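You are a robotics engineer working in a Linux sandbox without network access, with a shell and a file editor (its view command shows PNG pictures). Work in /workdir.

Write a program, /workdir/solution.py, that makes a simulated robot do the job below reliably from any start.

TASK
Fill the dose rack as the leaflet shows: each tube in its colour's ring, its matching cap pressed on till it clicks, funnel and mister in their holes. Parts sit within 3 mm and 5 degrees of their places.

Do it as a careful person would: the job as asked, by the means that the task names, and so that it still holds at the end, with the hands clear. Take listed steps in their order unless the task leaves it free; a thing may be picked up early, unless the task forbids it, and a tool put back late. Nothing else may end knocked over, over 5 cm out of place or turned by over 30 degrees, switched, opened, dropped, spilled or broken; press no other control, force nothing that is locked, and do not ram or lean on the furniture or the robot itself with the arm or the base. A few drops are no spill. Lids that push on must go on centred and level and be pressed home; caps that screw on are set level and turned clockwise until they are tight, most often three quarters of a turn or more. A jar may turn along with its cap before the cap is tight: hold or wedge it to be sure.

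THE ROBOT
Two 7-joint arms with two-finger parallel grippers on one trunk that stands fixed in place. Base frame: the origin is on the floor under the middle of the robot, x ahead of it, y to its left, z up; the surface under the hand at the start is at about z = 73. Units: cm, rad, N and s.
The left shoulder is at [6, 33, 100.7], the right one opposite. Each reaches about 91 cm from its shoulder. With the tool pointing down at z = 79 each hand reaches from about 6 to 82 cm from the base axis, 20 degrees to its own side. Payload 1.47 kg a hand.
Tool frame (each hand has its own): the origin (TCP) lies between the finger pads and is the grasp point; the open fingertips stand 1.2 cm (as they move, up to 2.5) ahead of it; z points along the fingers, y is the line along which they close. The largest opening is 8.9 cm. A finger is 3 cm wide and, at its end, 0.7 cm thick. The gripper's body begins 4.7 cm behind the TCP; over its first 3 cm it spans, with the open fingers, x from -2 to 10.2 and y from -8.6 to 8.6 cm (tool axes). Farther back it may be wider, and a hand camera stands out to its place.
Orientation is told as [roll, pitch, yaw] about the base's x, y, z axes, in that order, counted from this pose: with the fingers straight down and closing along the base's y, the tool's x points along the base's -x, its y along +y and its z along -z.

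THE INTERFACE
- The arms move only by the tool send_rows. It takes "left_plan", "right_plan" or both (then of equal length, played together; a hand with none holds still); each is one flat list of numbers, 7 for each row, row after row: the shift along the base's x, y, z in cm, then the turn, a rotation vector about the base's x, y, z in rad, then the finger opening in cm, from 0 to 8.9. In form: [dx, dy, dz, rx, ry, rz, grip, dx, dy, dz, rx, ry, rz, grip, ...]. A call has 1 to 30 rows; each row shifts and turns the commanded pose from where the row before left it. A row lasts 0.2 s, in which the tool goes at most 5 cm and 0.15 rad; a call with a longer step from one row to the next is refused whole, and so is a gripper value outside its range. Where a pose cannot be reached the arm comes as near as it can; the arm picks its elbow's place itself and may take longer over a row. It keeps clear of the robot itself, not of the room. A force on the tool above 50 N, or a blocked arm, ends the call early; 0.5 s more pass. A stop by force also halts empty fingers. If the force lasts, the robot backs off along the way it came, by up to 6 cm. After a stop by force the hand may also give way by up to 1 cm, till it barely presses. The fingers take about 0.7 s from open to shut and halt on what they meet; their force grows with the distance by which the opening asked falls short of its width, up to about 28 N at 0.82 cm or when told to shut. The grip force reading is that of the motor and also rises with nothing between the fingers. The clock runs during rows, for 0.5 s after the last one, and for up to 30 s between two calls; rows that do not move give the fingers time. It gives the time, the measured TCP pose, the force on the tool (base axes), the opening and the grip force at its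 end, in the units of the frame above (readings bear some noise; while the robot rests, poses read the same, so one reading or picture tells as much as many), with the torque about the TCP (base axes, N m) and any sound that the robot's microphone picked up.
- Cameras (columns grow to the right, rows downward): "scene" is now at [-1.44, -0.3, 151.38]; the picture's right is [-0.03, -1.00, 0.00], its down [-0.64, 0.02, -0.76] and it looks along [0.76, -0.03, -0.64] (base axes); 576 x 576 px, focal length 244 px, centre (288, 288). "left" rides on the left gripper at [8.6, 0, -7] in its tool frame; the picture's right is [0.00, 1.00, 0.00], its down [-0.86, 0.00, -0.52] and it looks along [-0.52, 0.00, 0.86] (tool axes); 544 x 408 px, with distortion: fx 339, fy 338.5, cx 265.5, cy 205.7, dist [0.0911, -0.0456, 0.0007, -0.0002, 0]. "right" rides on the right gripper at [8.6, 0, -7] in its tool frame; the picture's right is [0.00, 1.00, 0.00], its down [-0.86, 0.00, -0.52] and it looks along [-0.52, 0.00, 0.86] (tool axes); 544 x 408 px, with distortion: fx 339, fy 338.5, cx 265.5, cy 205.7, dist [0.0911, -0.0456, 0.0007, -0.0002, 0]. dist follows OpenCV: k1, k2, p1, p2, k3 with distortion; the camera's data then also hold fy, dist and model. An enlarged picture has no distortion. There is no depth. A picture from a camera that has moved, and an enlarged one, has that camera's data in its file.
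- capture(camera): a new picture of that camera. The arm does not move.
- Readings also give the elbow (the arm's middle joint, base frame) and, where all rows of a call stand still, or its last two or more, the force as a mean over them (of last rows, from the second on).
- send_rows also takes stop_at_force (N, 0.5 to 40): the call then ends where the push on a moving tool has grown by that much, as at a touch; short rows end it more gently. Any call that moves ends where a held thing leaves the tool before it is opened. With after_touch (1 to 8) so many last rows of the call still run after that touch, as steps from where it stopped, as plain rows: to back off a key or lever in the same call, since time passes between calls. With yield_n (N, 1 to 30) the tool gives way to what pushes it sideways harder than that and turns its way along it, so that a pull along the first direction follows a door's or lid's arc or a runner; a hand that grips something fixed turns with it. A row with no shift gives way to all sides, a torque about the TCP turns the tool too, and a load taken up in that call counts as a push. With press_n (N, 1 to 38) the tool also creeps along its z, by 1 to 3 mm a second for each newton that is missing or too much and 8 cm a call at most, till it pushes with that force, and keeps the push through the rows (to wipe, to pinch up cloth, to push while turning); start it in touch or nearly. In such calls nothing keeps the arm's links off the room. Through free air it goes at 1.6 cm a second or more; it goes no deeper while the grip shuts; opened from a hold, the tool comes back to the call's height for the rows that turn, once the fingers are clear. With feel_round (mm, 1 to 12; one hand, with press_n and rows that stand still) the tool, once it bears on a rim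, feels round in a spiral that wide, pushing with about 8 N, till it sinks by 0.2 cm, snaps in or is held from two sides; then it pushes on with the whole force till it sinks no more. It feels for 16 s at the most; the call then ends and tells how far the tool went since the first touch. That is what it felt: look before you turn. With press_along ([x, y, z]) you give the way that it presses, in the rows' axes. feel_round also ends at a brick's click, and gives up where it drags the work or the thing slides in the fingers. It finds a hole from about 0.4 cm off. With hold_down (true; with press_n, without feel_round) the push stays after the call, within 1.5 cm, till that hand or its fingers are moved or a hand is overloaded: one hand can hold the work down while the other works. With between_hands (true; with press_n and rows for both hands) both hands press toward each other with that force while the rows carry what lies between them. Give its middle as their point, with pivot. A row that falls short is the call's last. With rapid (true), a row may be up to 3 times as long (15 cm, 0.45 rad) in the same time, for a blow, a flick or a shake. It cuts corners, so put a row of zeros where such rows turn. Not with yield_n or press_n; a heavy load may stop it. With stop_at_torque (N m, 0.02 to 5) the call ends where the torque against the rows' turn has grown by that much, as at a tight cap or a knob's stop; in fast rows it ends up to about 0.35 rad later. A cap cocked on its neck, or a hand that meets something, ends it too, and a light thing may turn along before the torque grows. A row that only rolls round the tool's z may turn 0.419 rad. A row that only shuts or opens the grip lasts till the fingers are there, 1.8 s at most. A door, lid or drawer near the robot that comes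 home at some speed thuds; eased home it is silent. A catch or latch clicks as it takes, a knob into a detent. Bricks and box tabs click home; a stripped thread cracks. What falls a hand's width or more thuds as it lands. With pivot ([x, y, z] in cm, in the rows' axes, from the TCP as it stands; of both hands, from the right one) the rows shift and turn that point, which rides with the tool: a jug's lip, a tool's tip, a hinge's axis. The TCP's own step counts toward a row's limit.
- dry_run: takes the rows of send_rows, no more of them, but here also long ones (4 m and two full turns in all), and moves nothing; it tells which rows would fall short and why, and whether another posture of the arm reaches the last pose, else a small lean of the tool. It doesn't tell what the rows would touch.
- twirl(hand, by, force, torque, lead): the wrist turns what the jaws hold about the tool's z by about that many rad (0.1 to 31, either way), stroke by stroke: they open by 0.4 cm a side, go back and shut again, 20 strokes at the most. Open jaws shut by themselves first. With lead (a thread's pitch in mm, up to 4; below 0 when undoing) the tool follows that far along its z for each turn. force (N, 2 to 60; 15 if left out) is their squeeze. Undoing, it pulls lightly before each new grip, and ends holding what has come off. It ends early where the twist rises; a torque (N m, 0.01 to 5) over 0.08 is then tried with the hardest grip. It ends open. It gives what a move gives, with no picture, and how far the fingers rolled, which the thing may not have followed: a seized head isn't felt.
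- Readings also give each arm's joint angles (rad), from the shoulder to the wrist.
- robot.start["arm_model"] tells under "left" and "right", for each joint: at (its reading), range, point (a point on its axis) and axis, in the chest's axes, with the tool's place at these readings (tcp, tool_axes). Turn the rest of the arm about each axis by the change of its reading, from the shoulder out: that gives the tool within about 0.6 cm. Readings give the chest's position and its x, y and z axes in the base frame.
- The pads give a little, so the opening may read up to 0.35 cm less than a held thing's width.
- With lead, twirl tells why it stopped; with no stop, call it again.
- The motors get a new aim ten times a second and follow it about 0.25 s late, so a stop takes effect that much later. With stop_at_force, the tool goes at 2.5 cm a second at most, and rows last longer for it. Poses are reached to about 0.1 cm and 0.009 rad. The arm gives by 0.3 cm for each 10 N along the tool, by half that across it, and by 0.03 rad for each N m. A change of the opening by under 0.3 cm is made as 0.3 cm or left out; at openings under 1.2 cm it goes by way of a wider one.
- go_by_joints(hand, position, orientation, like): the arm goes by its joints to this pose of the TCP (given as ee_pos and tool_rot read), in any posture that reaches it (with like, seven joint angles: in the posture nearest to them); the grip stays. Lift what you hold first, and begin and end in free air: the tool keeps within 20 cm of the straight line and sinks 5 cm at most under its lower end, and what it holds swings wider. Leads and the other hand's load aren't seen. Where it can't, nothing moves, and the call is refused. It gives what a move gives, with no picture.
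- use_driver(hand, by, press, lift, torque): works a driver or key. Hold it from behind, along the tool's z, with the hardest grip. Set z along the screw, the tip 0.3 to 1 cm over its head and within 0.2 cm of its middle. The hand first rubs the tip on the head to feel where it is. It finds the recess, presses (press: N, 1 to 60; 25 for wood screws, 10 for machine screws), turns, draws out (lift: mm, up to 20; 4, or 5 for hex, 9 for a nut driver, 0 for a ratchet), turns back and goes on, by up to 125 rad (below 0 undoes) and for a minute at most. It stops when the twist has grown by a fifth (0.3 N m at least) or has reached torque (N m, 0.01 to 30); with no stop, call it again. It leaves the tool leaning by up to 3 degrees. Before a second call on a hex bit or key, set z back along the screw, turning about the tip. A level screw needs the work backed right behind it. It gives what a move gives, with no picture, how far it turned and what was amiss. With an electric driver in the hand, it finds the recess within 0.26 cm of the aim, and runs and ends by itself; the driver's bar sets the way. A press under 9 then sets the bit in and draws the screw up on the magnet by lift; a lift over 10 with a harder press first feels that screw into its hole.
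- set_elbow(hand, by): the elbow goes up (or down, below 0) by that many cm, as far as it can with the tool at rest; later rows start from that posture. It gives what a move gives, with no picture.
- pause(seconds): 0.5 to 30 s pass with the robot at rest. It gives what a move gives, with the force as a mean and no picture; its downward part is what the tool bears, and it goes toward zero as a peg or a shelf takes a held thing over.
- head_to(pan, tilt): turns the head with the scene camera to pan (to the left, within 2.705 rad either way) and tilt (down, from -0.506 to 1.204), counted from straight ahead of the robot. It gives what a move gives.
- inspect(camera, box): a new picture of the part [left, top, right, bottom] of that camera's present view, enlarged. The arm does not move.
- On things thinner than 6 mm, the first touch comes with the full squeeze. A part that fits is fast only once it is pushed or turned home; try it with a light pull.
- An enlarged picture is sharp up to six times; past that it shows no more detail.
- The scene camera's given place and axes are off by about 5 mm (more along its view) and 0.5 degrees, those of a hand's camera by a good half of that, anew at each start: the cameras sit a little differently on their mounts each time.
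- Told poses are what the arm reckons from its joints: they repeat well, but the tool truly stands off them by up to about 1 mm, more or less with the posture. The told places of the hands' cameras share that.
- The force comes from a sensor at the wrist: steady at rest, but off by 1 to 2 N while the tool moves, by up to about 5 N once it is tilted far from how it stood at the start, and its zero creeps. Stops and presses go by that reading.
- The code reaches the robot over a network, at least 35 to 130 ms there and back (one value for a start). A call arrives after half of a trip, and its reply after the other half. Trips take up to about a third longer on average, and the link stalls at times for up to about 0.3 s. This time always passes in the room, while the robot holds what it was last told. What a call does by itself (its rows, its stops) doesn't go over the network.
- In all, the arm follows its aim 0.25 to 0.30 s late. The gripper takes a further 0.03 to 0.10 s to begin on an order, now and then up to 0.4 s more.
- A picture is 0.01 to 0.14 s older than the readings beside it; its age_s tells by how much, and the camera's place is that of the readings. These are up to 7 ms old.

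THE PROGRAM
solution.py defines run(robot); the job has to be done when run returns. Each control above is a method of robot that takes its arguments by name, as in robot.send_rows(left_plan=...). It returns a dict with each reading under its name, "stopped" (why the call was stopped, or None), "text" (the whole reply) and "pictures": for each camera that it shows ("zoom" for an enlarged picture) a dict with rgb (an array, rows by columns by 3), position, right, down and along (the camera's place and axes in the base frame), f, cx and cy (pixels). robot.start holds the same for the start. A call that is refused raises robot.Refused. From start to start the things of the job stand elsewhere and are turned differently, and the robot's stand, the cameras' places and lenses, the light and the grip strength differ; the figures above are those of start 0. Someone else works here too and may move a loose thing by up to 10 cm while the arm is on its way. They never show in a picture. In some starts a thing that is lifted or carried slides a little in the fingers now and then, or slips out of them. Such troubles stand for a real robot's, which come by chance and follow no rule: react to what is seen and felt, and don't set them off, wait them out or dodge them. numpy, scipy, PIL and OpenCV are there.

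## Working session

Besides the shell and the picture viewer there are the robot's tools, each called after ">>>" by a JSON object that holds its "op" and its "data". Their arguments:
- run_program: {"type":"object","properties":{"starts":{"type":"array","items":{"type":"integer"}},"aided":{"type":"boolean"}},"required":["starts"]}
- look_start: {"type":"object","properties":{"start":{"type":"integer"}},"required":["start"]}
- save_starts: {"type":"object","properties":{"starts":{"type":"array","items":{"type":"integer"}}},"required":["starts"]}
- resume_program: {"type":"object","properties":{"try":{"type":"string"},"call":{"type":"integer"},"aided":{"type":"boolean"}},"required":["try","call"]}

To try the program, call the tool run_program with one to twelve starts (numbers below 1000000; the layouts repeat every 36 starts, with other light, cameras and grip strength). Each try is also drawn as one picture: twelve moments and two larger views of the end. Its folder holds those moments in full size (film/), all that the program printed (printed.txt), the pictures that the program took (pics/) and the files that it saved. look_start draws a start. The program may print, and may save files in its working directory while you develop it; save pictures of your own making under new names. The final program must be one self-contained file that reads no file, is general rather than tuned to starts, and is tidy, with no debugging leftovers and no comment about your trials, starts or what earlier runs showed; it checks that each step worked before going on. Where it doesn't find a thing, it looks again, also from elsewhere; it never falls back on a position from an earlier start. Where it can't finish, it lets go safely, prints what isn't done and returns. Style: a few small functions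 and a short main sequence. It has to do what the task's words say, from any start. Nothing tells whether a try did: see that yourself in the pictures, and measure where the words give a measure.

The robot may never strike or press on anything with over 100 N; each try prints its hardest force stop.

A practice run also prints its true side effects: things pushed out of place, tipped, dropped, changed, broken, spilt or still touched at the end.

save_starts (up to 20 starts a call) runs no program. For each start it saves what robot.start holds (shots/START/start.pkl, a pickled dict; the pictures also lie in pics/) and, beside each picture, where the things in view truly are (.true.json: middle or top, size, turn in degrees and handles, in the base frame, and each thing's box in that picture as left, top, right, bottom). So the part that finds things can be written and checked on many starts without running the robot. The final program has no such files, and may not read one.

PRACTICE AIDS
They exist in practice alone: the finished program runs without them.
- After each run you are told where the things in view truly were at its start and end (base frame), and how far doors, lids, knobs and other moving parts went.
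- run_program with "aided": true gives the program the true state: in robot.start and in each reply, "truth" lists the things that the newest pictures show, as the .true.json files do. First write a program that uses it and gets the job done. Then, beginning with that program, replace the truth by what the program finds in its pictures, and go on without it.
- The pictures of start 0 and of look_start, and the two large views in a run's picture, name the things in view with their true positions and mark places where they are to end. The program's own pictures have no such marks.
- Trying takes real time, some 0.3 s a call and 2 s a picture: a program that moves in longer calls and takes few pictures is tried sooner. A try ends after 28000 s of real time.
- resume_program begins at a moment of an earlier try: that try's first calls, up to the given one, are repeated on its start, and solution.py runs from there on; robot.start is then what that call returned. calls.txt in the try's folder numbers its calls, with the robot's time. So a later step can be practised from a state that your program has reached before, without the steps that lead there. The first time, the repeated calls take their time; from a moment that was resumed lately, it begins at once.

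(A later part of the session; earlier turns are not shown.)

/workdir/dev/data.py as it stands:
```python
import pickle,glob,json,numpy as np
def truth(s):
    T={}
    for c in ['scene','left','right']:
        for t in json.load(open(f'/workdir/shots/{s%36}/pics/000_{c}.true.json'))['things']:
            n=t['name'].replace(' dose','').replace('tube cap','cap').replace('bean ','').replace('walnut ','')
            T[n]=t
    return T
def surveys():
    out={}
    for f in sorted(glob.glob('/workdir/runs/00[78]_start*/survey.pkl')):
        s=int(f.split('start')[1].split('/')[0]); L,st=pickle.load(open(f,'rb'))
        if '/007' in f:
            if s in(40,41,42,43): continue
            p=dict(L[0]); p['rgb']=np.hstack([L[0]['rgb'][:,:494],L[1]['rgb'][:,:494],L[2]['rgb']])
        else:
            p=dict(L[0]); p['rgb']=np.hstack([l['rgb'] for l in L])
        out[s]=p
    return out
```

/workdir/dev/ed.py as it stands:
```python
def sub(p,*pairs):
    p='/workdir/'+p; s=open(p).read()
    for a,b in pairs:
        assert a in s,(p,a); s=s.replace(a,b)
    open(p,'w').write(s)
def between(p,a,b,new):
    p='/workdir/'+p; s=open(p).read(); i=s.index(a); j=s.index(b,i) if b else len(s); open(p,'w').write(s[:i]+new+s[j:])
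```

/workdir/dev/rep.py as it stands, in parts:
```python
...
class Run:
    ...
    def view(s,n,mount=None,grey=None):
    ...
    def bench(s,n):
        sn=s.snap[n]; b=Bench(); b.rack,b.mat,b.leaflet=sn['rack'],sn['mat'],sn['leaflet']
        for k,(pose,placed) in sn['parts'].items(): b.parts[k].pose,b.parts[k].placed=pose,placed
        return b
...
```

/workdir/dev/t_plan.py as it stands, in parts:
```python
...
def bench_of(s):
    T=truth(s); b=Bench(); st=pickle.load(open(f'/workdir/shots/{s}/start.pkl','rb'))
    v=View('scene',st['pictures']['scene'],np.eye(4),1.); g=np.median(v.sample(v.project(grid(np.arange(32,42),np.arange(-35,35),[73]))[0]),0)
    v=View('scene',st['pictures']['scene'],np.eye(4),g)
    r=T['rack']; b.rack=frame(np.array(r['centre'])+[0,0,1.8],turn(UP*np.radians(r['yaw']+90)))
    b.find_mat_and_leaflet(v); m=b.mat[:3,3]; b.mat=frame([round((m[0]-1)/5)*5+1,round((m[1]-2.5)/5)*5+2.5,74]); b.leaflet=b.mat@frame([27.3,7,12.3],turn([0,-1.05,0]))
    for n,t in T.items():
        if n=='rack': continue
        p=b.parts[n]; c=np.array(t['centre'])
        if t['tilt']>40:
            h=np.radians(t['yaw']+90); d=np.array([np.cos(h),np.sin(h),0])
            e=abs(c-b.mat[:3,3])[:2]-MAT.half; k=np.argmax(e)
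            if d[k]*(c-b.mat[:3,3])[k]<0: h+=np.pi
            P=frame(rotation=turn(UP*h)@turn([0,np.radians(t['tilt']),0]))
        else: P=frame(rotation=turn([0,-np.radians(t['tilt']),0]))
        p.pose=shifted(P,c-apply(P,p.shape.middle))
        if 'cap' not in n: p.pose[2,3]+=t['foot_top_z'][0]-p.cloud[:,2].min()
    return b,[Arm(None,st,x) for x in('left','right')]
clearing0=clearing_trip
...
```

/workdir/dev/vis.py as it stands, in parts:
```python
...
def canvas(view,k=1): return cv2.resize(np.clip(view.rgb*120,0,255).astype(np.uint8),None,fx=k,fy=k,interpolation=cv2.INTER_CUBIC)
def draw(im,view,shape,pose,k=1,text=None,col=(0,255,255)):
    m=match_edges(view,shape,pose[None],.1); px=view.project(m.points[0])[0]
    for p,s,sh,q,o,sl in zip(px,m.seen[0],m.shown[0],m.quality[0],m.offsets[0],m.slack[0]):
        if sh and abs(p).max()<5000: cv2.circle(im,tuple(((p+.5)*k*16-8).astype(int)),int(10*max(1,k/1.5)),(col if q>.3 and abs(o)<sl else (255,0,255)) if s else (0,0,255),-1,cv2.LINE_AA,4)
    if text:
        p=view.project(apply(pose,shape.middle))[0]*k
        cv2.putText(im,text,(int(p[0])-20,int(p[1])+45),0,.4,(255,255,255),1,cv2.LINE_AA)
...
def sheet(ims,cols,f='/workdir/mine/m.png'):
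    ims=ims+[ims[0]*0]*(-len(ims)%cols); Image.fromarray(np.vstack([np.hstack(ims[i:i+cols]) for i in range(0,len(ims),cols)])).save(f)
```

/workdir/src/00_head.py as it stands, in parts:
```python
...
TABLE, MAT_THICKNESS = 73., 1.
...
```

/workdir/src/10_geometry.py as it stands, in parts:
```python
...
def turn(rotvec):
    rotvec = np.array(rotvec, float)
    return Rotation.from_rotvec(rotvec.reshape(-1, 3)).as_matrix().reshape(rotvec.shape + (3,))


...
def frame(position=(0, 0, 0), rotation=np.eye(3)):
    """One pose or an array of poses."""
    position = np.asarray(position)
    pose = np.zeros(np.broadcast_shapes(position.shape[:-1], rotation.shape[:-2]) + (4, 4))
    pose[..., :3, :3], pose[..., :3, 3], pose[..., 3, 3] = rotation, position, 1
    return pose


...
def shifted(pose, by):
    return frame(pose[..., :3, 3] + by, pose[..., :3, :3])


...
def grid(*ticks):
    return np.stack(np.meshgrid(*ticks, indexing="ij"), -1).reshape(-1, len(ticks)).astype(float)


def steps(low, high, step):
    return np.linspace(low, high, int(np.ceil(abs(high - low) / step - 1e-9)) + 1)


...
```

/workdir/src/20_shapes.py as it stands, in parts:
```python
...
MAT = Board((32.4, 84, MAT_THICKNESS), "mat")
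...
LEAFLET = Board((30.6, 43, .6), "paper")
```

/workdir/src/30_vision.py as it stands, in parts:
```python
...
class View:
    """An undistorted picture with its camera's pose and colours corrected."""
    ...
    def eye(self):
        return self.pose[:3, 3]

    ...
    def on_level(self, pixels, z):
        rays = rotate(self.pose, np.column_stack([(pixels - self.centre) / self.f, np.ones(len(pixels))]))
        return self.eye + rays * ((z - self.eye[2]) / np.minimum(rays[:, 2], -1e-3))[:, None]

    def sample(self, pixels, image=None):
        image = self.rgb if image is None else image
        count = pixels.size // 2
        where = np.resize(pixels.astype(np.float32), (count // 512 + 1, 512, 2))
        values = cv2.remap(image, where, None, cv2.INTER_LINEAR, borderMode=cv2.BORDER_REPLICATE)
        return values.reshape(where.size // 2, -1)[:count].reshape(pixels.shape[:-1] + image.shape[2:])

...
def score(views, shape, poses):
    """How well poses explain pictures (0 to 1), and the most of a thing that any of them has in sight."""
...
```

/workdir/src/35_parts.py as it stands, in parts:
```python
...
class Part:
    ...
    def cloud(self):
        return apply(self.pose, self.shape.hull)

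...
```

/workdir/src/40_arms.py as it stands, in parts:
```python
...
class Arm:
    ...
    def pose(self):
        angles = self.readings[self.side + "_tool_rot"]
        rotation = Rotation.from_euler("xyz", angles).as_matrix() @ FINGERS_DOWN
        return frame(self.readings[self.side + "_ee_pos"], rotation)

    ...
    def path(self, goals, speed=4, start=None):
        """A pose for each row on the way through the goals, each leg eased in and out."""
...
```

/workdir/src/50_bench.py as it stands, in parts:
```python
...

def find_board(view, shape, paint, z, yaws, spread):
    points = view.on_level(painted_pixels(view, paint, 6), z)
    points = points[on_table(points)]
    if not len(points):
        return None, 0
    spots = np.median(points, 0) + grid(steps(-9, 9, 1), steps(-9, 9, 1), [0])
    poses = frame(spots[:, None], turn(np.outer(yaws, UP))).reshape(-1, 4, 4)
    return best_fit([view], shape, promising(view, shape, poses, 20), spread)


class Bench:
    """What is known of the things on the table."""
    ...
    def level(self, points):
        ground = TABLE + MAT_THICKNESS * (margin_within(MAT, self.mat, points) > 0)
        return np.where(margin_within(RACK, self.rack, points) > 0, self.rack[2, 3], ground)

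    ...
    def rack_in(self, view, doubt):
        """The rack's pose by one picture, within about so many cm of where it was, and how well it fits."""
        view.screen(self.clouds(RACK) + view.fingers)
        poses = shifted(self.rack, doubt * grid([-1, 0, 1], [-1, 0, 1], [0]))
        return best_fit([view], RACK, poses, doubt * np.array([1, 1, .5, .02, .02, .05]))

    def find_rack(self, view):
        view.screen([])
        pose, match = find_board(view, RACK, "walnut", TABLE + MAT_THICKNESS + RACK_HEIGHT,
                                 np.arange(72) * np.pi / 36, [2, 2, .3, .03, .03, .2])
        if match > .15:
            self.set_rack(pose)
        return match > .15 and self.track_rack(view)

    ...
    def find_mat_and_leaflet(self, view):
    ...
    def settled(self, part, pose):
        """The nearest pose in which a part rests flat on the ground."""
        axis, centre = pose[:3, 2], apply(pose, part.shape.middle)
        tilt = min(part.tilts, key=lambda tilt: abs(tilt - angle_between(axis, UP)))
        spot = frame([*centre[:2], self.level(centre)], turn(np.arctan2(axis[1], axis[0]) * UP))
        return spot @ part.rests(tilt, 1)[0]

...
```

View /workdir/mine/m.png

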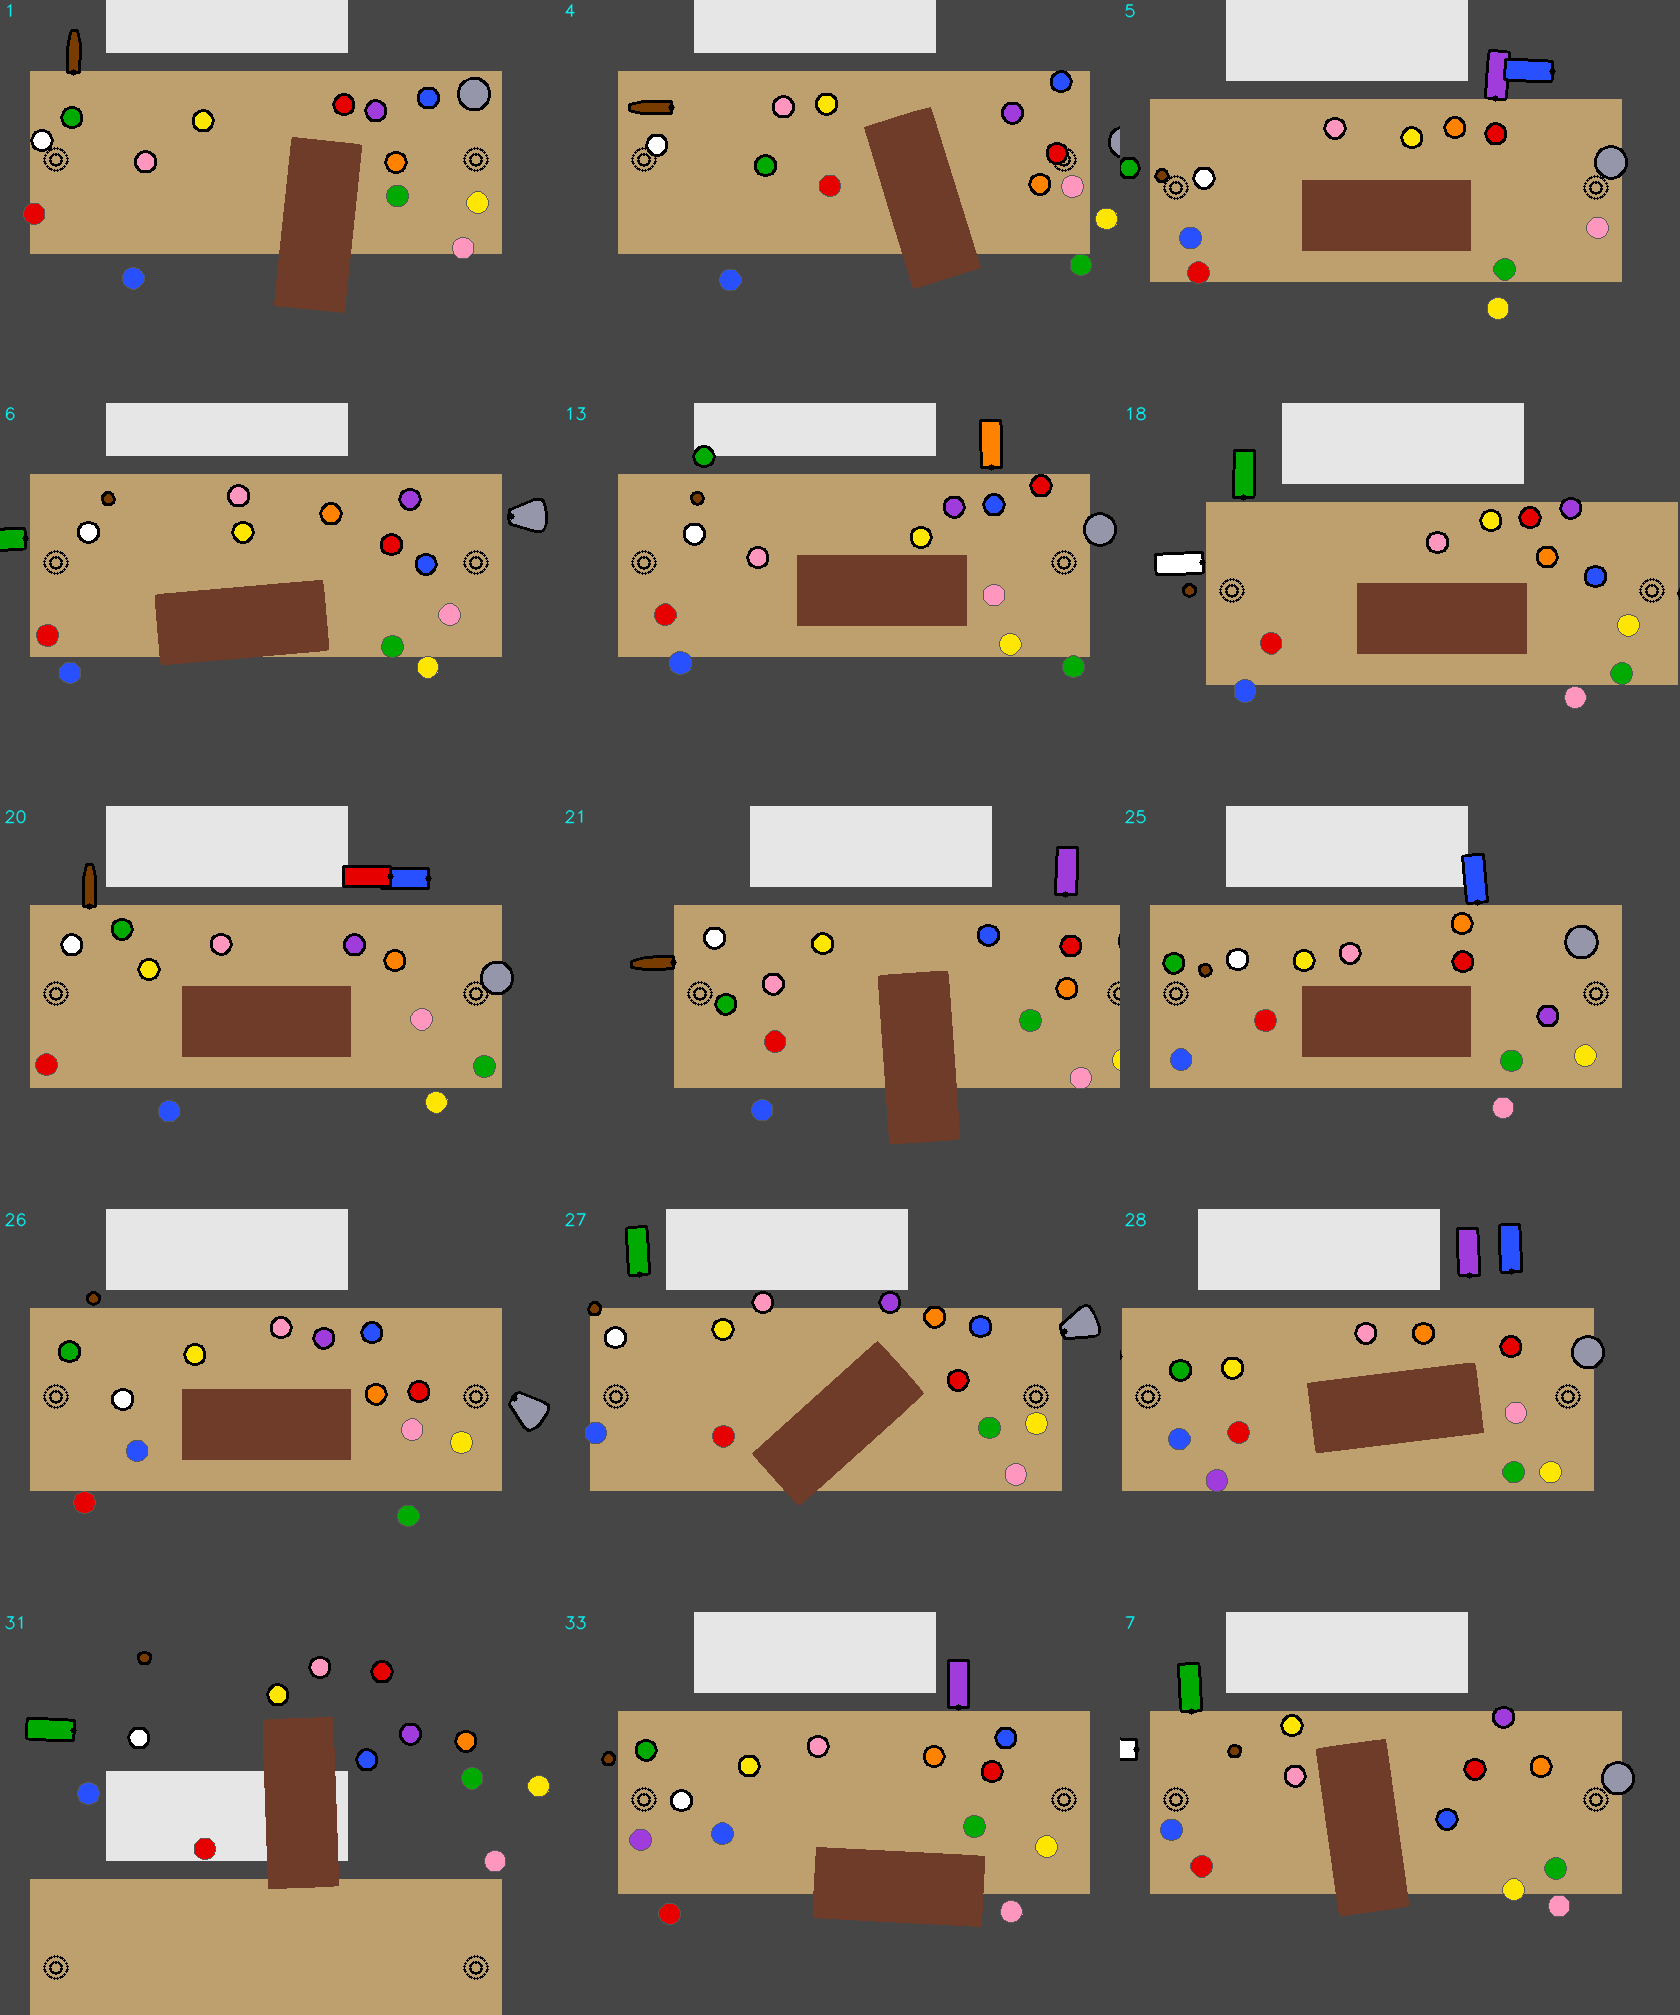

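```bash
cd /workdir && python - <<'E'
exec(open('/workdir/dev/ed.py').read())
between('dev/t_plan.py',"    b.find_mat_and_leaflet(v); m=","    for n,t in T.items():","""    f=f'/workdir/mine/furn{s}.pkl'
    if os.path.exists(f): b.mat,b.leaflet=pickle.load(open(f,'rb'))
    else:
        b.find_mat_and_leaflet(v); m=b.mat[:3,3]; M=frame([round((m[0]-1)/5)*5+1,round((m[1]-2.5)/5)*5+2.5,74])
        if s==31: M=frame([66,2.5,74]); b.leaflet=M@frame([27.3,7,12.3],turn([0,-1.05,0]))
        else: b.leaflet=shifted(b.leaflet,M[:3,3]-m)
        b.mat=M; pickle.dump((b.mat,b.leaflet),open(f,'wb'))
""")
sub('dev/t_plan.py',("        if 'cap' not in n: p.pose[2,3]+=t['foot_top_z'][0]-p.cloud[:,2].min()\n","        if 'cap' not in n or t['tilt']<3:\n            p.pose=b.settled(p,p.pose); p.pose[2,3]+=max(0,np.max(b.level(p.cloud)-p.cloud[:,2]))*(.5 if t['tilt']>40 else 0)\n"))
E
cat > /tmp/a.py <<'E'
__name__='x'
exec(open('/workdir/dev/t_plan.py').read())
np.set_printoptions(precision=1,suppress=True)
for s in range(36):
    b,arms=bench_of(s); print(s,b.mat[:2,3],b.leaflet[:3,3]-b.mat[:3,3],end=' | ')
T=truth(28); print(T['purple tube'],T['mister'])
E
python /tmp/a.py; (NOCLEAR=1 timeout 500 python dev/t_plan.py 1 2 4 5 6 7 8 12 13 16 18 > /tmp/p1.txt 2>&1 & NOCLEAR=1 timeout 500 python dev/t_plan.py 19 20 21 25 26 27 28 30 31 33 > /tmp/p2.txt 2>&1; wait); cat /tmp/p1.txt /tmp/p2.txt | sed -E 's/\| [a-z]+ cap [lr] c[0-9.]+ b-?[0-9]+ //g; s/\| [a-z]+ cap [lr] c[0-9.]+ b-?[0-9]+$//' | cut -c1-420
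```

```text
3s 1: FAIL['mister']
2s 2: | mister r c5.0 b-30 | funnel r c3.1 b-20
Traceback (most recent call last):
  File "/workdir/dev/t_plan.py", line 34, in <module>
    b,arms=bench_of(s); out=f'{s}:'; t0=time.time()
           ~~~~~~~~^^^
  File "/workdir/dev/t_plan.py", line 15, in bench_of
    else: b.leaflet=shifted(b.leaflet,M[:3,3]-m)
                    ~~~~~~~^^^^^^^^^^^^^^^^^^^^^
  File "/workdir/src/10_geometry.py", line 38, in shifted
    return frame(pose[..., :3, 3] + by, pose[..., :3, :3])
                 ~~~~^^^^^^^^^^^^
TypeError: 'NoneType' object is not subscriptable
2s 19: | white tube l c4.0 b-50 
6s 20: | blue tube r c7.9 b90->spot[33.  4.]t90 | blue tube r c4.0 b-50 | red tube r c9.3 b-90->spot[33.  4.]t90 | red tube r c5.0 b-40 FAIL['mister']
5s 21: FAIL['purple tube'] FAIL['mister']
6s 25: FAIL['blue tube'] 
3s 26: 
4s 27: FAIL['green tube'] | funnel r c6.9 b-90->spot[35. -7.]t72 | funnel r c3.5 b-20
Traceback (most recent call last):
  File "/workdir/dev/t_plan.py", line 34, in <module>
    b,arms=bench_of(s); out=f'{s}:'; t0=time.time()
           ~~~~~~~~^^^
  File "/workdir/dev/t_plan.py", line 15, in bench_of
    else: b.leaflet=shifted(b.leaflet,M[:3,3]-m)
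                    ~~~~~~~^^^^^^^^^^^^^^^^^^^^^
  File "/workdir/src/10_geometry.py", line 38, in shifted
    return frame(pose[..., :3, 3] + by, pose[..., :3, :3])
                 ~~~~^^^^^^^^^^^^
TypeError: 'NoneType' object is not subscriptableTraceback (most recent call last):
  File "/tmp/a.py", line 5, in <module>
    b,arms=bench_of(s); print(s,b.mat[:2,3],b.leaflet[:3,3]-b.mat[:3,3],end=' | ')
           ~~~~~~~~^^^
  File "<string>", line 15, in bench_of
  File "/workdir/src/10_geometry.py", line 38, in shifted
    return frame(pose[..., :3, 3] + by, pose[..., :3, :3])
                 ~~~~^^^^^^^^^^^^
TypeError: 'NoneType' object is not subscriptable
```

```bash
cd /workdir && rm -f mine/furn*.pkl; cat > /tmp/a.py <<'E'
exec(open('/workdir/dev/vis.py').read())
import pickle
np.set_printoptions(precision=1,suppress=True)
S=surveys(); print(sorted(s%36 for s in S))
for s,p in sorted(S.items()):
    v=View("scene",p,np.eye(4),1.); px=grid(*(np.arange(10,z,10) for z in v.size)); sp=v.on_level(px,TABLE)
    g=np.median(v.sample(px)[(sp[:,0]<43)&(abs(sp[:,1])<35)],0); v=View("scene",p,np.eye(4),g); b=Bench()
    ok=b.find_rack(v); r=truth(s)['rack']; d=np.array(r['centre'])+1.75*b.rack[:3,2]-b.rack[:3,3]; m0=b.rack_in(v,.5)[1]
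    v=View("scene",p,frame(v.pose[:3,:3].T@d),g); b.rack=shifted(b.rack,d)
    ok2=b.find_mat_and_leaflet(v); print(s%36,ok,round(m0,2),d,ok2,b.mat[:2,3],round(score([v],MAT,b.mat[None])[0][0],2),b.leaflet[:3,3]-b.mat[:3,3],round(score([v],LEAFLET,b.leaflet[None])[0][0],2))
    pickle.dump((b.mat,b.leaflet),open(f'/workdir/mine/furn{s%36}.pkl','wb'))
print(truth(28)['purple tube'],truth(28)['mister'])
E
time python /tmp/a.py
```

```text
[0, 1, 2, 3, 5, 7, 8, 9, 10, 11, 12, 13, 16, 17, 18, 19, 20, 21, 27, 28]
0 True 0.94 [ 0.7 -0.4  0.1] True [65.6 -7.6] 0.49 [27.3  7.  11.9] 0.6
1 True 0.94 [-0.3  0.4 -0.8] True [66.   2.3] 0.4 [27.   7.4 12. ] 0.68
2 True 0.92 [-0.8 -0.3 -1.3] True [ 60.7 -12.3] 0.46 [28.   5.7 12.2] 0.63
3 True 0.94 [0.2 0.6 0.6] True [60.6 -2.5] 0.55 [28.   4.3 11.8] 0.55
5 True 0.94 [-0.5 -0.1 -0.2] True [60.6  2.5] 0.53 [27.5  7.2 11.9] 0.57
7 True 0.94 [-0.   0.1 -0.3] True [60.7  2.3] 0.44 [27.1  7.4 12. ] 0.5
8 True 0.93 [-0.4  0.9 -0.6] True [60.6 -5.2] 0.25 [28.1 -7.6 12. ] 0.57
9 True 0.94 [ 0.1  0.  -1.5] True [60.6 -7.5] 0.55 [28.1  1.2 11.9] 0.69
10 True 0.93 [ 1.   1.1 -0. ] True [60.6 -6.2] 0.25 [27.5  0.7 11.8] 0.59
11 True 0.94 [ 0.1 -0.3  0.4] True [60.6  2.6] 0.51 [27.1  7.1 11.9] 0.57
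12 True 0.93 [1.2 0.1 0.7] True [60.6 -2.5] 0.42 [26.4  8.3 12.3] 0.42
13 True 0.94 [-0.7 -0.3 -0.4] True [65.6 -7.5] 0.47 [27.4  7.1 12. ] 0.68
16 True 0.95 [-1.2  0.1 -1.2] True [61.1  2.6] 0.55 [27.   7.1 12.3] 0.61
17 True 0.93 [-0.8  0.5  0.5] True [65.5 -2.6] 0.43 [26.3  6.8 12.3] 0.55
18 True 0.94 [-0.1  1.2 -0.7] True [60.6 -7.7] 0.55 [27.7  8.8 11.9] 0.58
19 True 0.92 [ 0.5  0.1 -0.2] True [60.6  2.6] 0.5 [28.1  0.9 11.9] 0.56
20 True 0.94 [-0.8  1.2 -0.4] True [60.6  2.1] 0.43 [27.4  7.5 11.9] 0.63
21 True 0.92 [-0.1  0.2 -0.5] True [ 60.8 -12.6] 0.5 [27.5  6.6 11.9] 0.61
27 True 0.92 [0.  0.2 0.2] True [65.6  2.6] 0.44 [27.3  7.1 12. ] 0.6
28 True 0.95 [-0.6 -0.6 -1.1] True [66.1  7.8] 0.46 [26.8 10.7 12. ] 0.75
{'name': 'purple dose tube', 'centre': [87.3, -12.2, 74.8], 'size': [3.6, 3.6, 8.4], 'yaw': -88.0, 'tilt': 90, 'foot_top_z': [72.4, 77.1], 'box': [246, 337, 268, 382]} {'name': 'bean mister', 'centre': [68.9, 54.1, 74.1], 'size': [2.2, 2.2, 7.6], 'yaw': -3.0, 'tilt': 90, 'foot_top_z': [72.7, 75.5]}
real	0m11.202s
user	0m11.540s
sys	0m0.418s
```

```bash
cd /workdir && grep -h "] mat" runs/010*/log.txt | cut -c1-200; cat > /tmp/a.py <<'E'
exec(open('/workdir/dev/rep.py').read())
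S=surveys(); ims=[]
for s,p in sorted(S.items()):
  if s%36 in(8,10):
    v=View("scene",p,np.eye(4),1.); px=grid(*(np.arange(10,z,10) for z in v.size)); sp=v.on_level(px,TABLE)
    g=np.median(v.sample(px)[(sp[:,0]<43)&(abs(sp[:,1])<35)],0); v=View("scene",p,np.eye(4),g); b=Bench()
    b.find_rack(v); b.find_mat_and_leaflet(v); im=canvas(v); draw(im,v,MAT,b.mat,1.0); draw(im,v,LEAFLET,b.leaflet); ims.append(cv2.resize(im,(1500,500),interpolation=cv2.INTER_AREA))
R=Run('010_start10'); n=[k for k in sorted(R.snap) if R.snap[k]['camera']=='scene'][1]; v=R.view(n); b=R.bench(n);  im=canvas(v); draw(im,v,MAT,b.mat,1.0); draw(im,v,LEAFLET,b.leaflet); ims.append(cv2.resize(im,(1500,500),interpolation=cv2.INTER_AREA))
sheet(ims,1)
E
python /tmp/a.py
```

```text
[6 t10 r11] mat True [60.75 -7.29 74.  ] tilt0.0 az-132 leaflet [87.27 -5.9  85.84] tilt60.0 az180 rack [ 50.82 -14.21  78.3 ] tilt0.4 az16
[26 t48 r49] mat True [ 60.7  -10.64  74.  ] tilt0.0 az-155 leaflet [88.28 -5.4  85.93] tilt60.2 az180 rack [ 51.39 -13.77  77.63] tilt0.1 az-142
[6 t10 r12] mat True [61.29 -3.53 74.  ] tilt0.0 az39 leaflet [87.84  1.42 86.07] tilt60.0 az-180 rack [56.02 -2.86 78.49] tilt0.3 az65
[26 t49 r49] mat True [60.7  -2.48 73.98] tilt0.0 az-164 leaflet [88.62  1.87 85.88] tilt60.5 az-180 rack [56.57 -2.48 77.49] tilt0.2 az-147
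[6 t8 r10] mat True [62.7  -8.41 74.  ] tilt0.0 az140 leaflet [89.03 -6.22 86.65] tilt59.8 az-179 rack [56.94 -7.34 78.97] tilt0.5 az136
[30 t50 r52] mat True [62.73 -8.42 74.  ] tilt0.0 az137 leaflet [89.06 -6.23 86.64] tilt59.6 az-179 rack [56.94 -7.34 78.97] tilt0.5 az137
[50 t90 r88] mat True [60.7  -7.48 74.01] tilt0.0 az171 leaflet [88.7  -6.56 85.97] tilt60.6 az-179 rack [56.46 -7.45 77.67] tilt0.0 az-59Traceback (most recent call last):
  File "/tmp/a.py", line 7, in <module>
    b.find_rack(v); b.find_mat_and_leaflet(v); im=canvas(v); draw(im,v,MAT,b.mat,1.0); draw(im,v,LEAFLET,b.leaflet); ims.append(cv2.resize(im,(1500,500),interpolation=cv2.INTER_AREA))
                                                                                       ~~~~^^^^^^^^^^^^^^^^^^^^^^^^
  File "<string>", line 14, in draw
TypeError: 'NoneType' object is not subscriptable
```

View /workdir/mine/m.png

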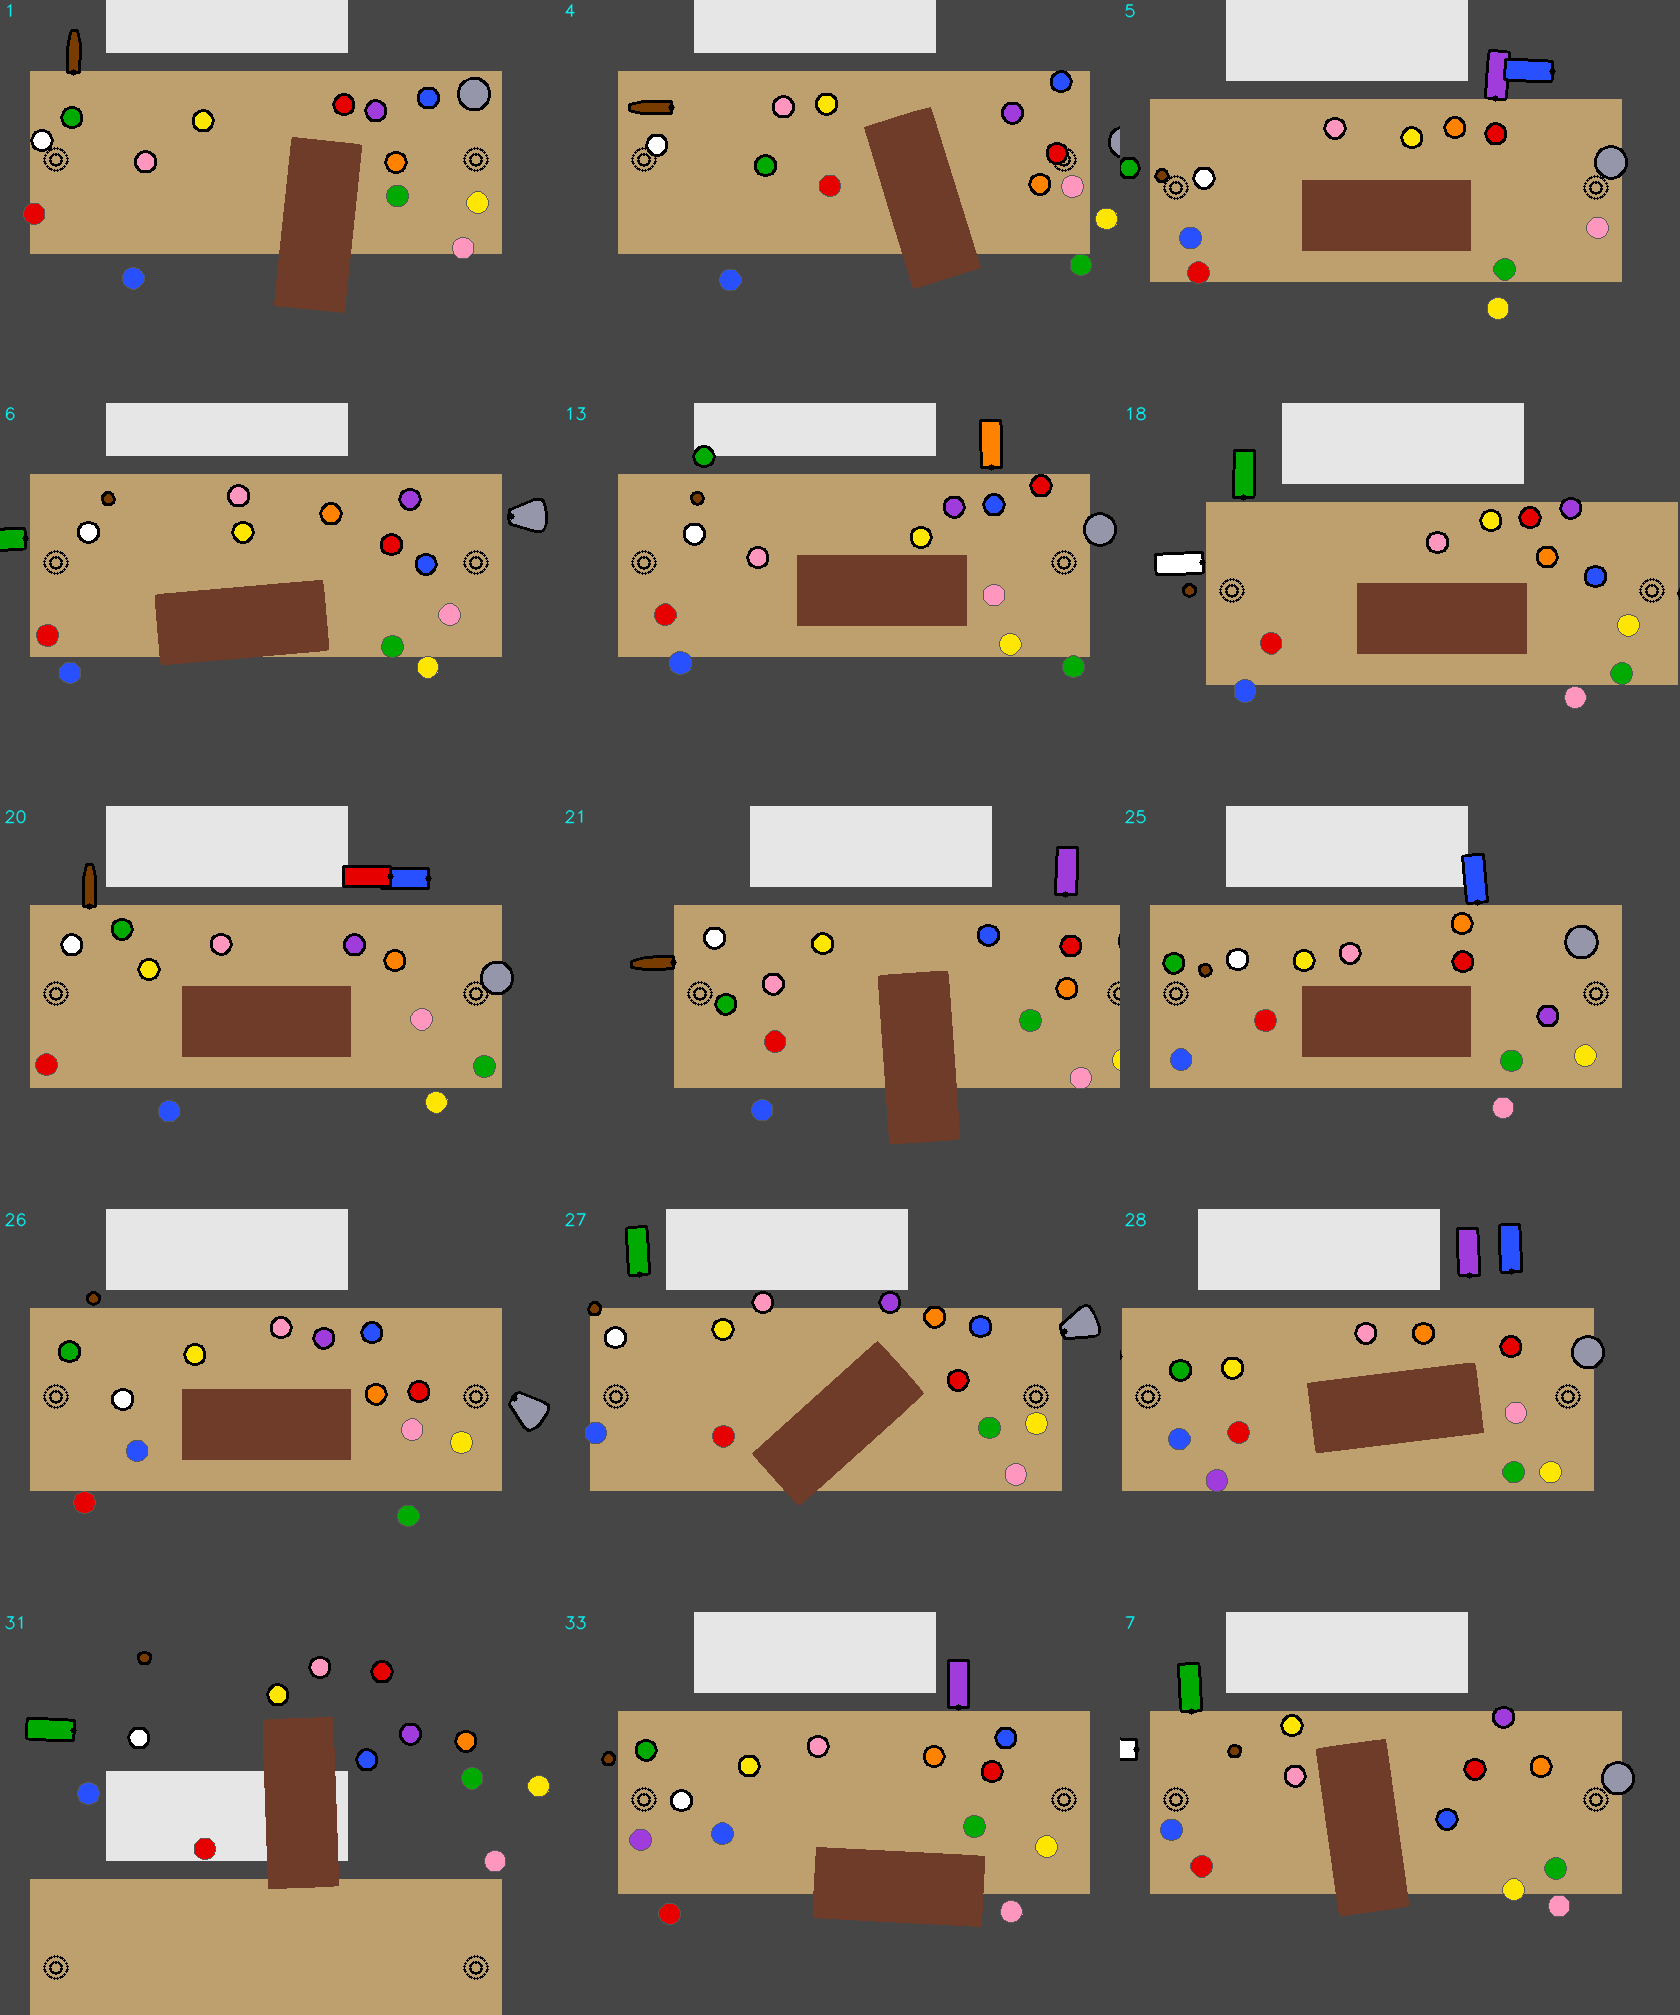

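```bash
cd /workdir && sed -i 's/; draw(im,v,LEAFLET,b.leaflet)//g; s/(1500,500)/(1200,400)/g' /tmp/a.py && python /tmp/a.py
```

```text
(no output)
```

View /workdir/mine/m.png

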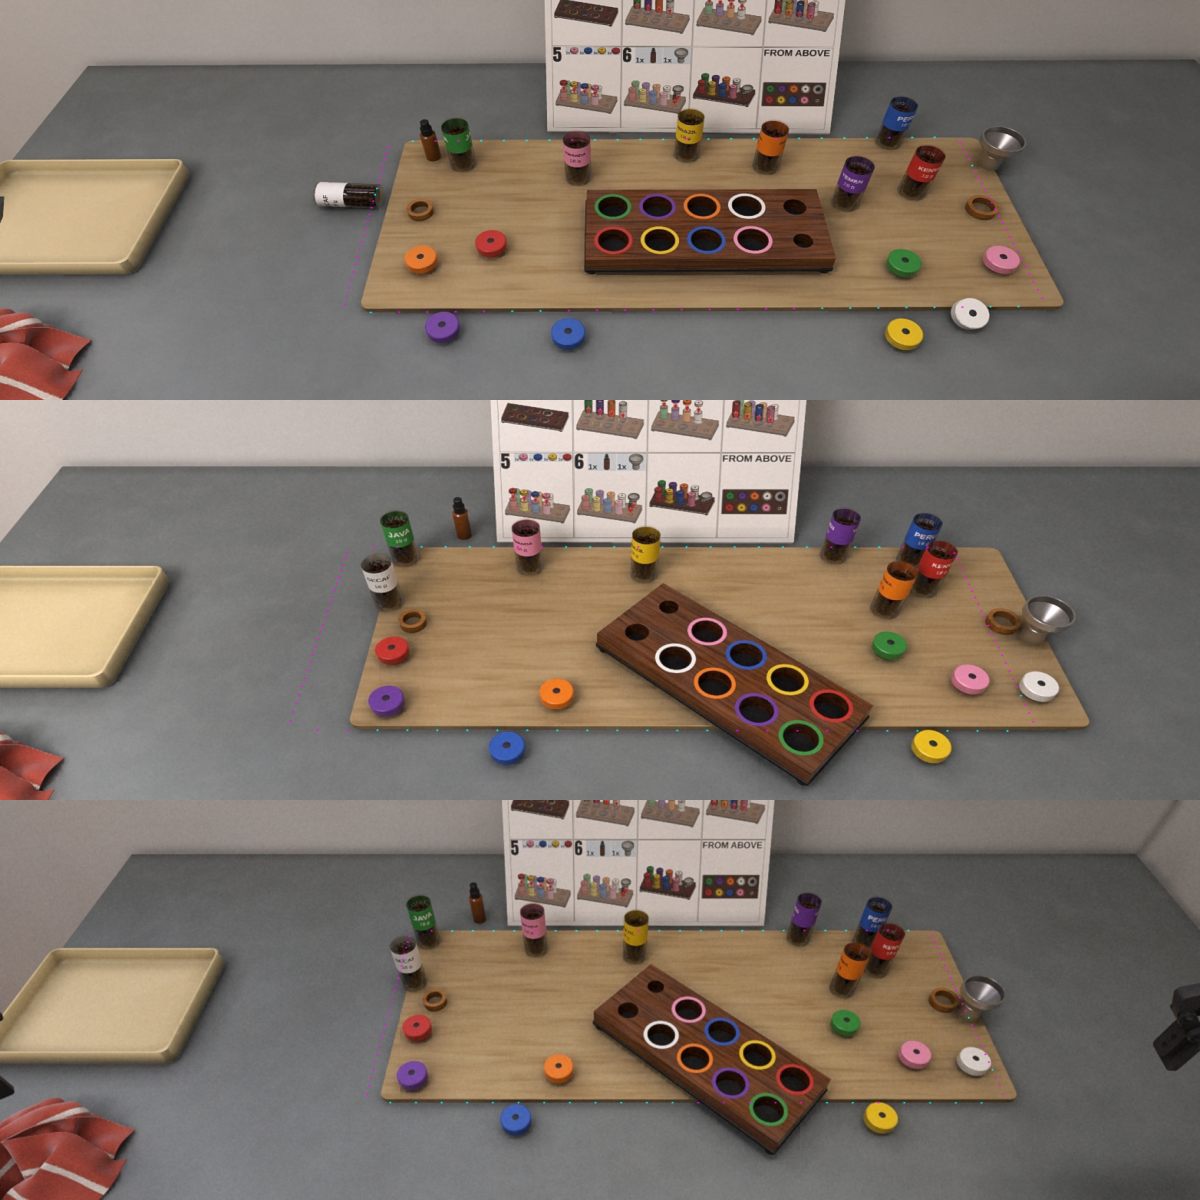

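```bash
cd /workdir && python - <<'E'
exec(open('/workdir/dev/ed.py').read())
sub('src/50_bench.py',("def find_board(view, shape, paint, z, yaws, spread):","def find_board(view, shape, paint, z, yaws, spread):\n    \"\"\"Seeks a board round the middle of its paint, which other things of that colour may draw aside.\"\"\""),
("grid(steps(-9, 9, 1), steps(-9, 9, 1), [0])","grid(*(steps(-r, r, 1) for r in 6 + shape.half / 3), [0])"))
E
rm -f mine/furn*; cat > /tmp/a.py <<'E'
exec(open('/workdir/dev/vis.py').read())
import pickle
np.set_printoptions(precision=1,suppress=True)
S=surveys()
for s,p in sorted(S.items()):
    v=View("scene",p,np.eye(4),1.); px=grid(*(np.arange(10,z,10) for z in v.size)); sp=v.on_level(px,TABLE)
    g=np.median(v.sample(px)[(sp[:,0]<43)&(abs(sp[:,1])<35)],0); v=View("scene",p,np.eye(4),g); b=Bench()
    ok=b.find_rack(v); r=truth(s)['rack']; d=np.array(r['centre'])+1.75*b.rack[:3,2]-b.rack[:3,3]
    ok1=b.find_mat_and_leaflet(v); m1=score([v],MAT,b.mat[None])[0][0]
    v=View("scene",p,frame(v.pose[:3,:3].T@d),g); b.rack=shifted(b.rack,d)
    ok2=b.find_mat_and_leaflet(v); print(s%36,ok,ok1,round(m1,2),b.mat[:2,3],round(score([v],MAT,b.mat[None])[0][0],2),end=' | ')
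    pickle.dump((b.mat,b.leaflet),open(f'/workdir/mine/furn{s%36}.pkl','wb'))
E
python /tmp/a.py; sed -i 's/if s==31: M=frame(\[66,2.5,74\]); b.leaflet/if s==31 or b.leaflet is None:\n            M=frame([66,2.5,74]) if s==31 else M; b.leaflet/' dev/t_plan.py;  (NOCLEAR=1 timeout 500 python dev/t_plan.py 1 2 4 5 6 7 8 12 13 16 18 > /tmp/p1.txt 2>&1 & NOCLEAR=1 timeout 500 python dev/t_plan.py 19 20 21 25 26 27 28 30 31 33 > /tmp/p2.txt 2>&1; wait); echo; cat /tmp/p1.txt /tmp/p2.txt | sed -E 's/\| [a-z]+ cap [lr] c[0-9.]+ b-?[0-9]+ //g; s/\| [a-z]+ cap [lr] c[0-9.]+ b-?[0-9]+$//' | cut -c1-420
```

```text
0 True True 0.44 [65.6 -7.5] 0.51 | 1 True True 0.39 [66.   2.3] 0.4 | 2 True True 0.34 [ 61.  -12.3] 0.46 | 3 True True 0.32 [60.6 -2.5] 0.55 | 5 True True 0.57 [60.6  2.5] 0.52 | 7 True True 0.52 [60.7  2.3] 0.44 | 8 True True 0.33 [ 60.6 -12.7] 0.5 | 9 True True 0.42 [60.6 -7.5] 0.55 | 10 True True 0.41 [ 60.6 -12.4] 0.4 | 11 True True 0.34 [60.6  2.6] 0.51 | 12 True True 0.3 [60.6 -2.6] 0.41 | 13 True True 0.42 [65.6 -7.5] 0.48 | 16 True True 0.32 [61.1  2.6] 0.55 | 17 True True 0.35 [65.5 -2.6] 0.42 | 18 True True 0.33 [60.6 -7.7] 0.55 | 19 True True 0.55 [60.6  2.6] 0.5 | 20 True True 0.43 [60.6  2.1] 0.43 | 21 True True 0.35 [ 60.8 -12.6] 0.51 | 27 True True 0.42 [65.6  2.6] 0.44 | 28 True True 0.33 [66.1  7.7] 0.46 | 
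4s 1: FAIL['mister']
4s 2: | mister r c5.0 b-30 | funnel r c3.1 b-20
5s 4: FAIL['mister']
10s 5: FAIL['purple tube'] | blue tube r c8.0 b-90->spot[33.  4.]t90 | blue tube r c4.0 b-50 
5s 6: | green tube l c5.4 b-50 | funnel r c4.0 b-40
9s 7: | white tube l c6.0 b-90->spot[ 30. -14.]t90 | white tube l c3.4 b-40 | green tube l c13.2 b140->spot[34. -7.]t90 | green tube l c6.2 b50->spot[ 32. -10.]t0 
4s 8: | white tube l c3.1 b-40 
5s 12: | white tube l c3.6 b-50 
9s 13: FAIL['orange tube'] | green cap r c6.3 b-30->spot[40.  0.]t0 
5s 16: | green tube l c3.9 b-50 | green cap r c6.6 b-30->spot[35.  0.]t0 
6s 18: | white tube l c3.0 b-40 | green tube l c11.6 b140->spot[33. -4.]t90 | green tube l c3.8 b-40 | funnel r c5.7 b50->spot[35.  0.]t0
3s 19: | white tube l c4.0 b-50 
8s 20: | blue tube r c7.9 b90->spot[33.  4.]t90 | blue tube r c4.0 b-50 | red tube r c9.3 b-90->spot[33.  4.]t90 | red tube r c5.0 b-40 FAIL['mister']
7s 21: FAIL['purple tube'] FAIL['mister']
10s 25: FAIL['blue tube'] 
4s 26: 
5s 27: FAIL['green tube'] | funnel r c6.9 b-90->spot[35. -7.]t72 | funnel r c3.5 b-20
14s 28: | purple tube r c11.5 b-130->spot[36.  4.]t90 | purple tube r c4.5 b-40 | blue tube r c12.2 b130->spot[36.  4.]t90 | blue tube r c4.5 b-40 | yellow cap r c6.3 b-30->spot[38.  0.]t0 FAIL['mister']
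4s 30: | green tube l c3.8 b-50 
6s 31: | green tube l c5.4 b-50 | pink tube r c3.3 b-40 | red tube r c4.4 b-30 FAIL['mister'] | funnel r c3.5 b-20
7s 33: FAIL['purple tube'] 
```

```bash
cd /workdir && cat > /tmp/a.py <<'E'
import re,glob,numpy as np
np.set_printoptions(precision=2,suppress=True)
P=r'\[([^\]]*)\] tilt([\d.]+) az(-?\d+)'
def parse(m):
    t,a=np.radians([float(m[1]),float(m[2])]); return np.array([float(x) for x in m[0].split()]),np.array([np.sin(t)*np.cos(a),np.sin(t)*np.sin(a),np.cos(t)])
for f in sorted(glob.glob('runs/010*/log.txt')):
    print(f)
    for l in open(f):
        if 'TRIP' in l: name=' '.join(l.split('TRIP')[1].split()[:5]); lying='tilt90' in l.split('stop')[0] or 'tilt72' in l
        if 'fetch True' in l: p,z=parse(re.findall(P,l[l.index('fetch'):])[0]); k=0
        if ' grip True' in l:
            ms=re.findall(P+r' (\d\.\d\d)',l[l.index('grip'):]); s=[float(m[3]) for m in ms]; q,w=parse(ms[s[1]>1.1*s[0]]); k+=1
            a=np.degrees(np.arccos(min(1,w@z)))
            if np.linalg.norm(q-p)>.3 or a>3: print(' ',l.split()[0],name,'LY' if lying else '',k,q-p,round(a,1),s)
            p,z=q,w
E
python /tmp/a.py
```

```text
runs/010_start10/log.txt
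  [91 orange tube right c7.7 beta-90 LY 1 [-1.15  0.    1.48] 5.6 [0.67, 0.8]
  [186 green tube left c6.5 beta-90  1 [-1.48 -0.1   2.13] 10.2 [0.68, 0.82]
  [251 green tube left c3.9 beta-40 LY 1 [-0.4  -0.02  0.36] 4.7 [0.57, 0.78]
  [451 white cap right c2.6 beta-0  1 [-0.72  0.05  0.42] 3.4 [0.48, 0.55]
  [454 white cap right c2.6 beta-0  2 [-0.96 -0.02  1.31] 29.9 [0.53, 0.6]
  [508 purple cap left c3.0 beta-10  3 [ 0.09 -0.02  0.05] 5.5 [0.52, 0.67]
  [854 red tube right c0.3 beta-10  1 [ 0.05 -0.03  0.31] 0.6 [0.88, 0.88]
runs/010_start3/log.txt
  [185 purple cap left c5.0 beta-30  1 [-0.22 -0.01  0.33] 1.4 [0.6, 0.71]
runs/010_start9/log.txt
  [72 white tube left c0.2 beta10  2 [-0.03  0.08  2.54] 0.8 [0.26, 0.49]
  [357 red tube right c0.9 beta10  9 [ 0.2  -0.04  0.22] 1.0 [0.81, 0.83]
  [559 red cap left c6.9 beta-30  4 [ 0.24 -0.01  0.25] 0.0 [0.91, 0.95]
  [609 red cap left c6.9 beta-30  5 [ 0.25 -0.01  0.17] 0.4 [0.91, 0.98]
  [737 red cap left c6.9 beta-30  5 [ 0.23 -0.06  0.21] 0.4 [0.89, 0.96]
  [806 mister left c1.8 beta10 grip[0.26  3 [-0.18 -0.02  0.24] 1.9 [0.57, 0.68]
```

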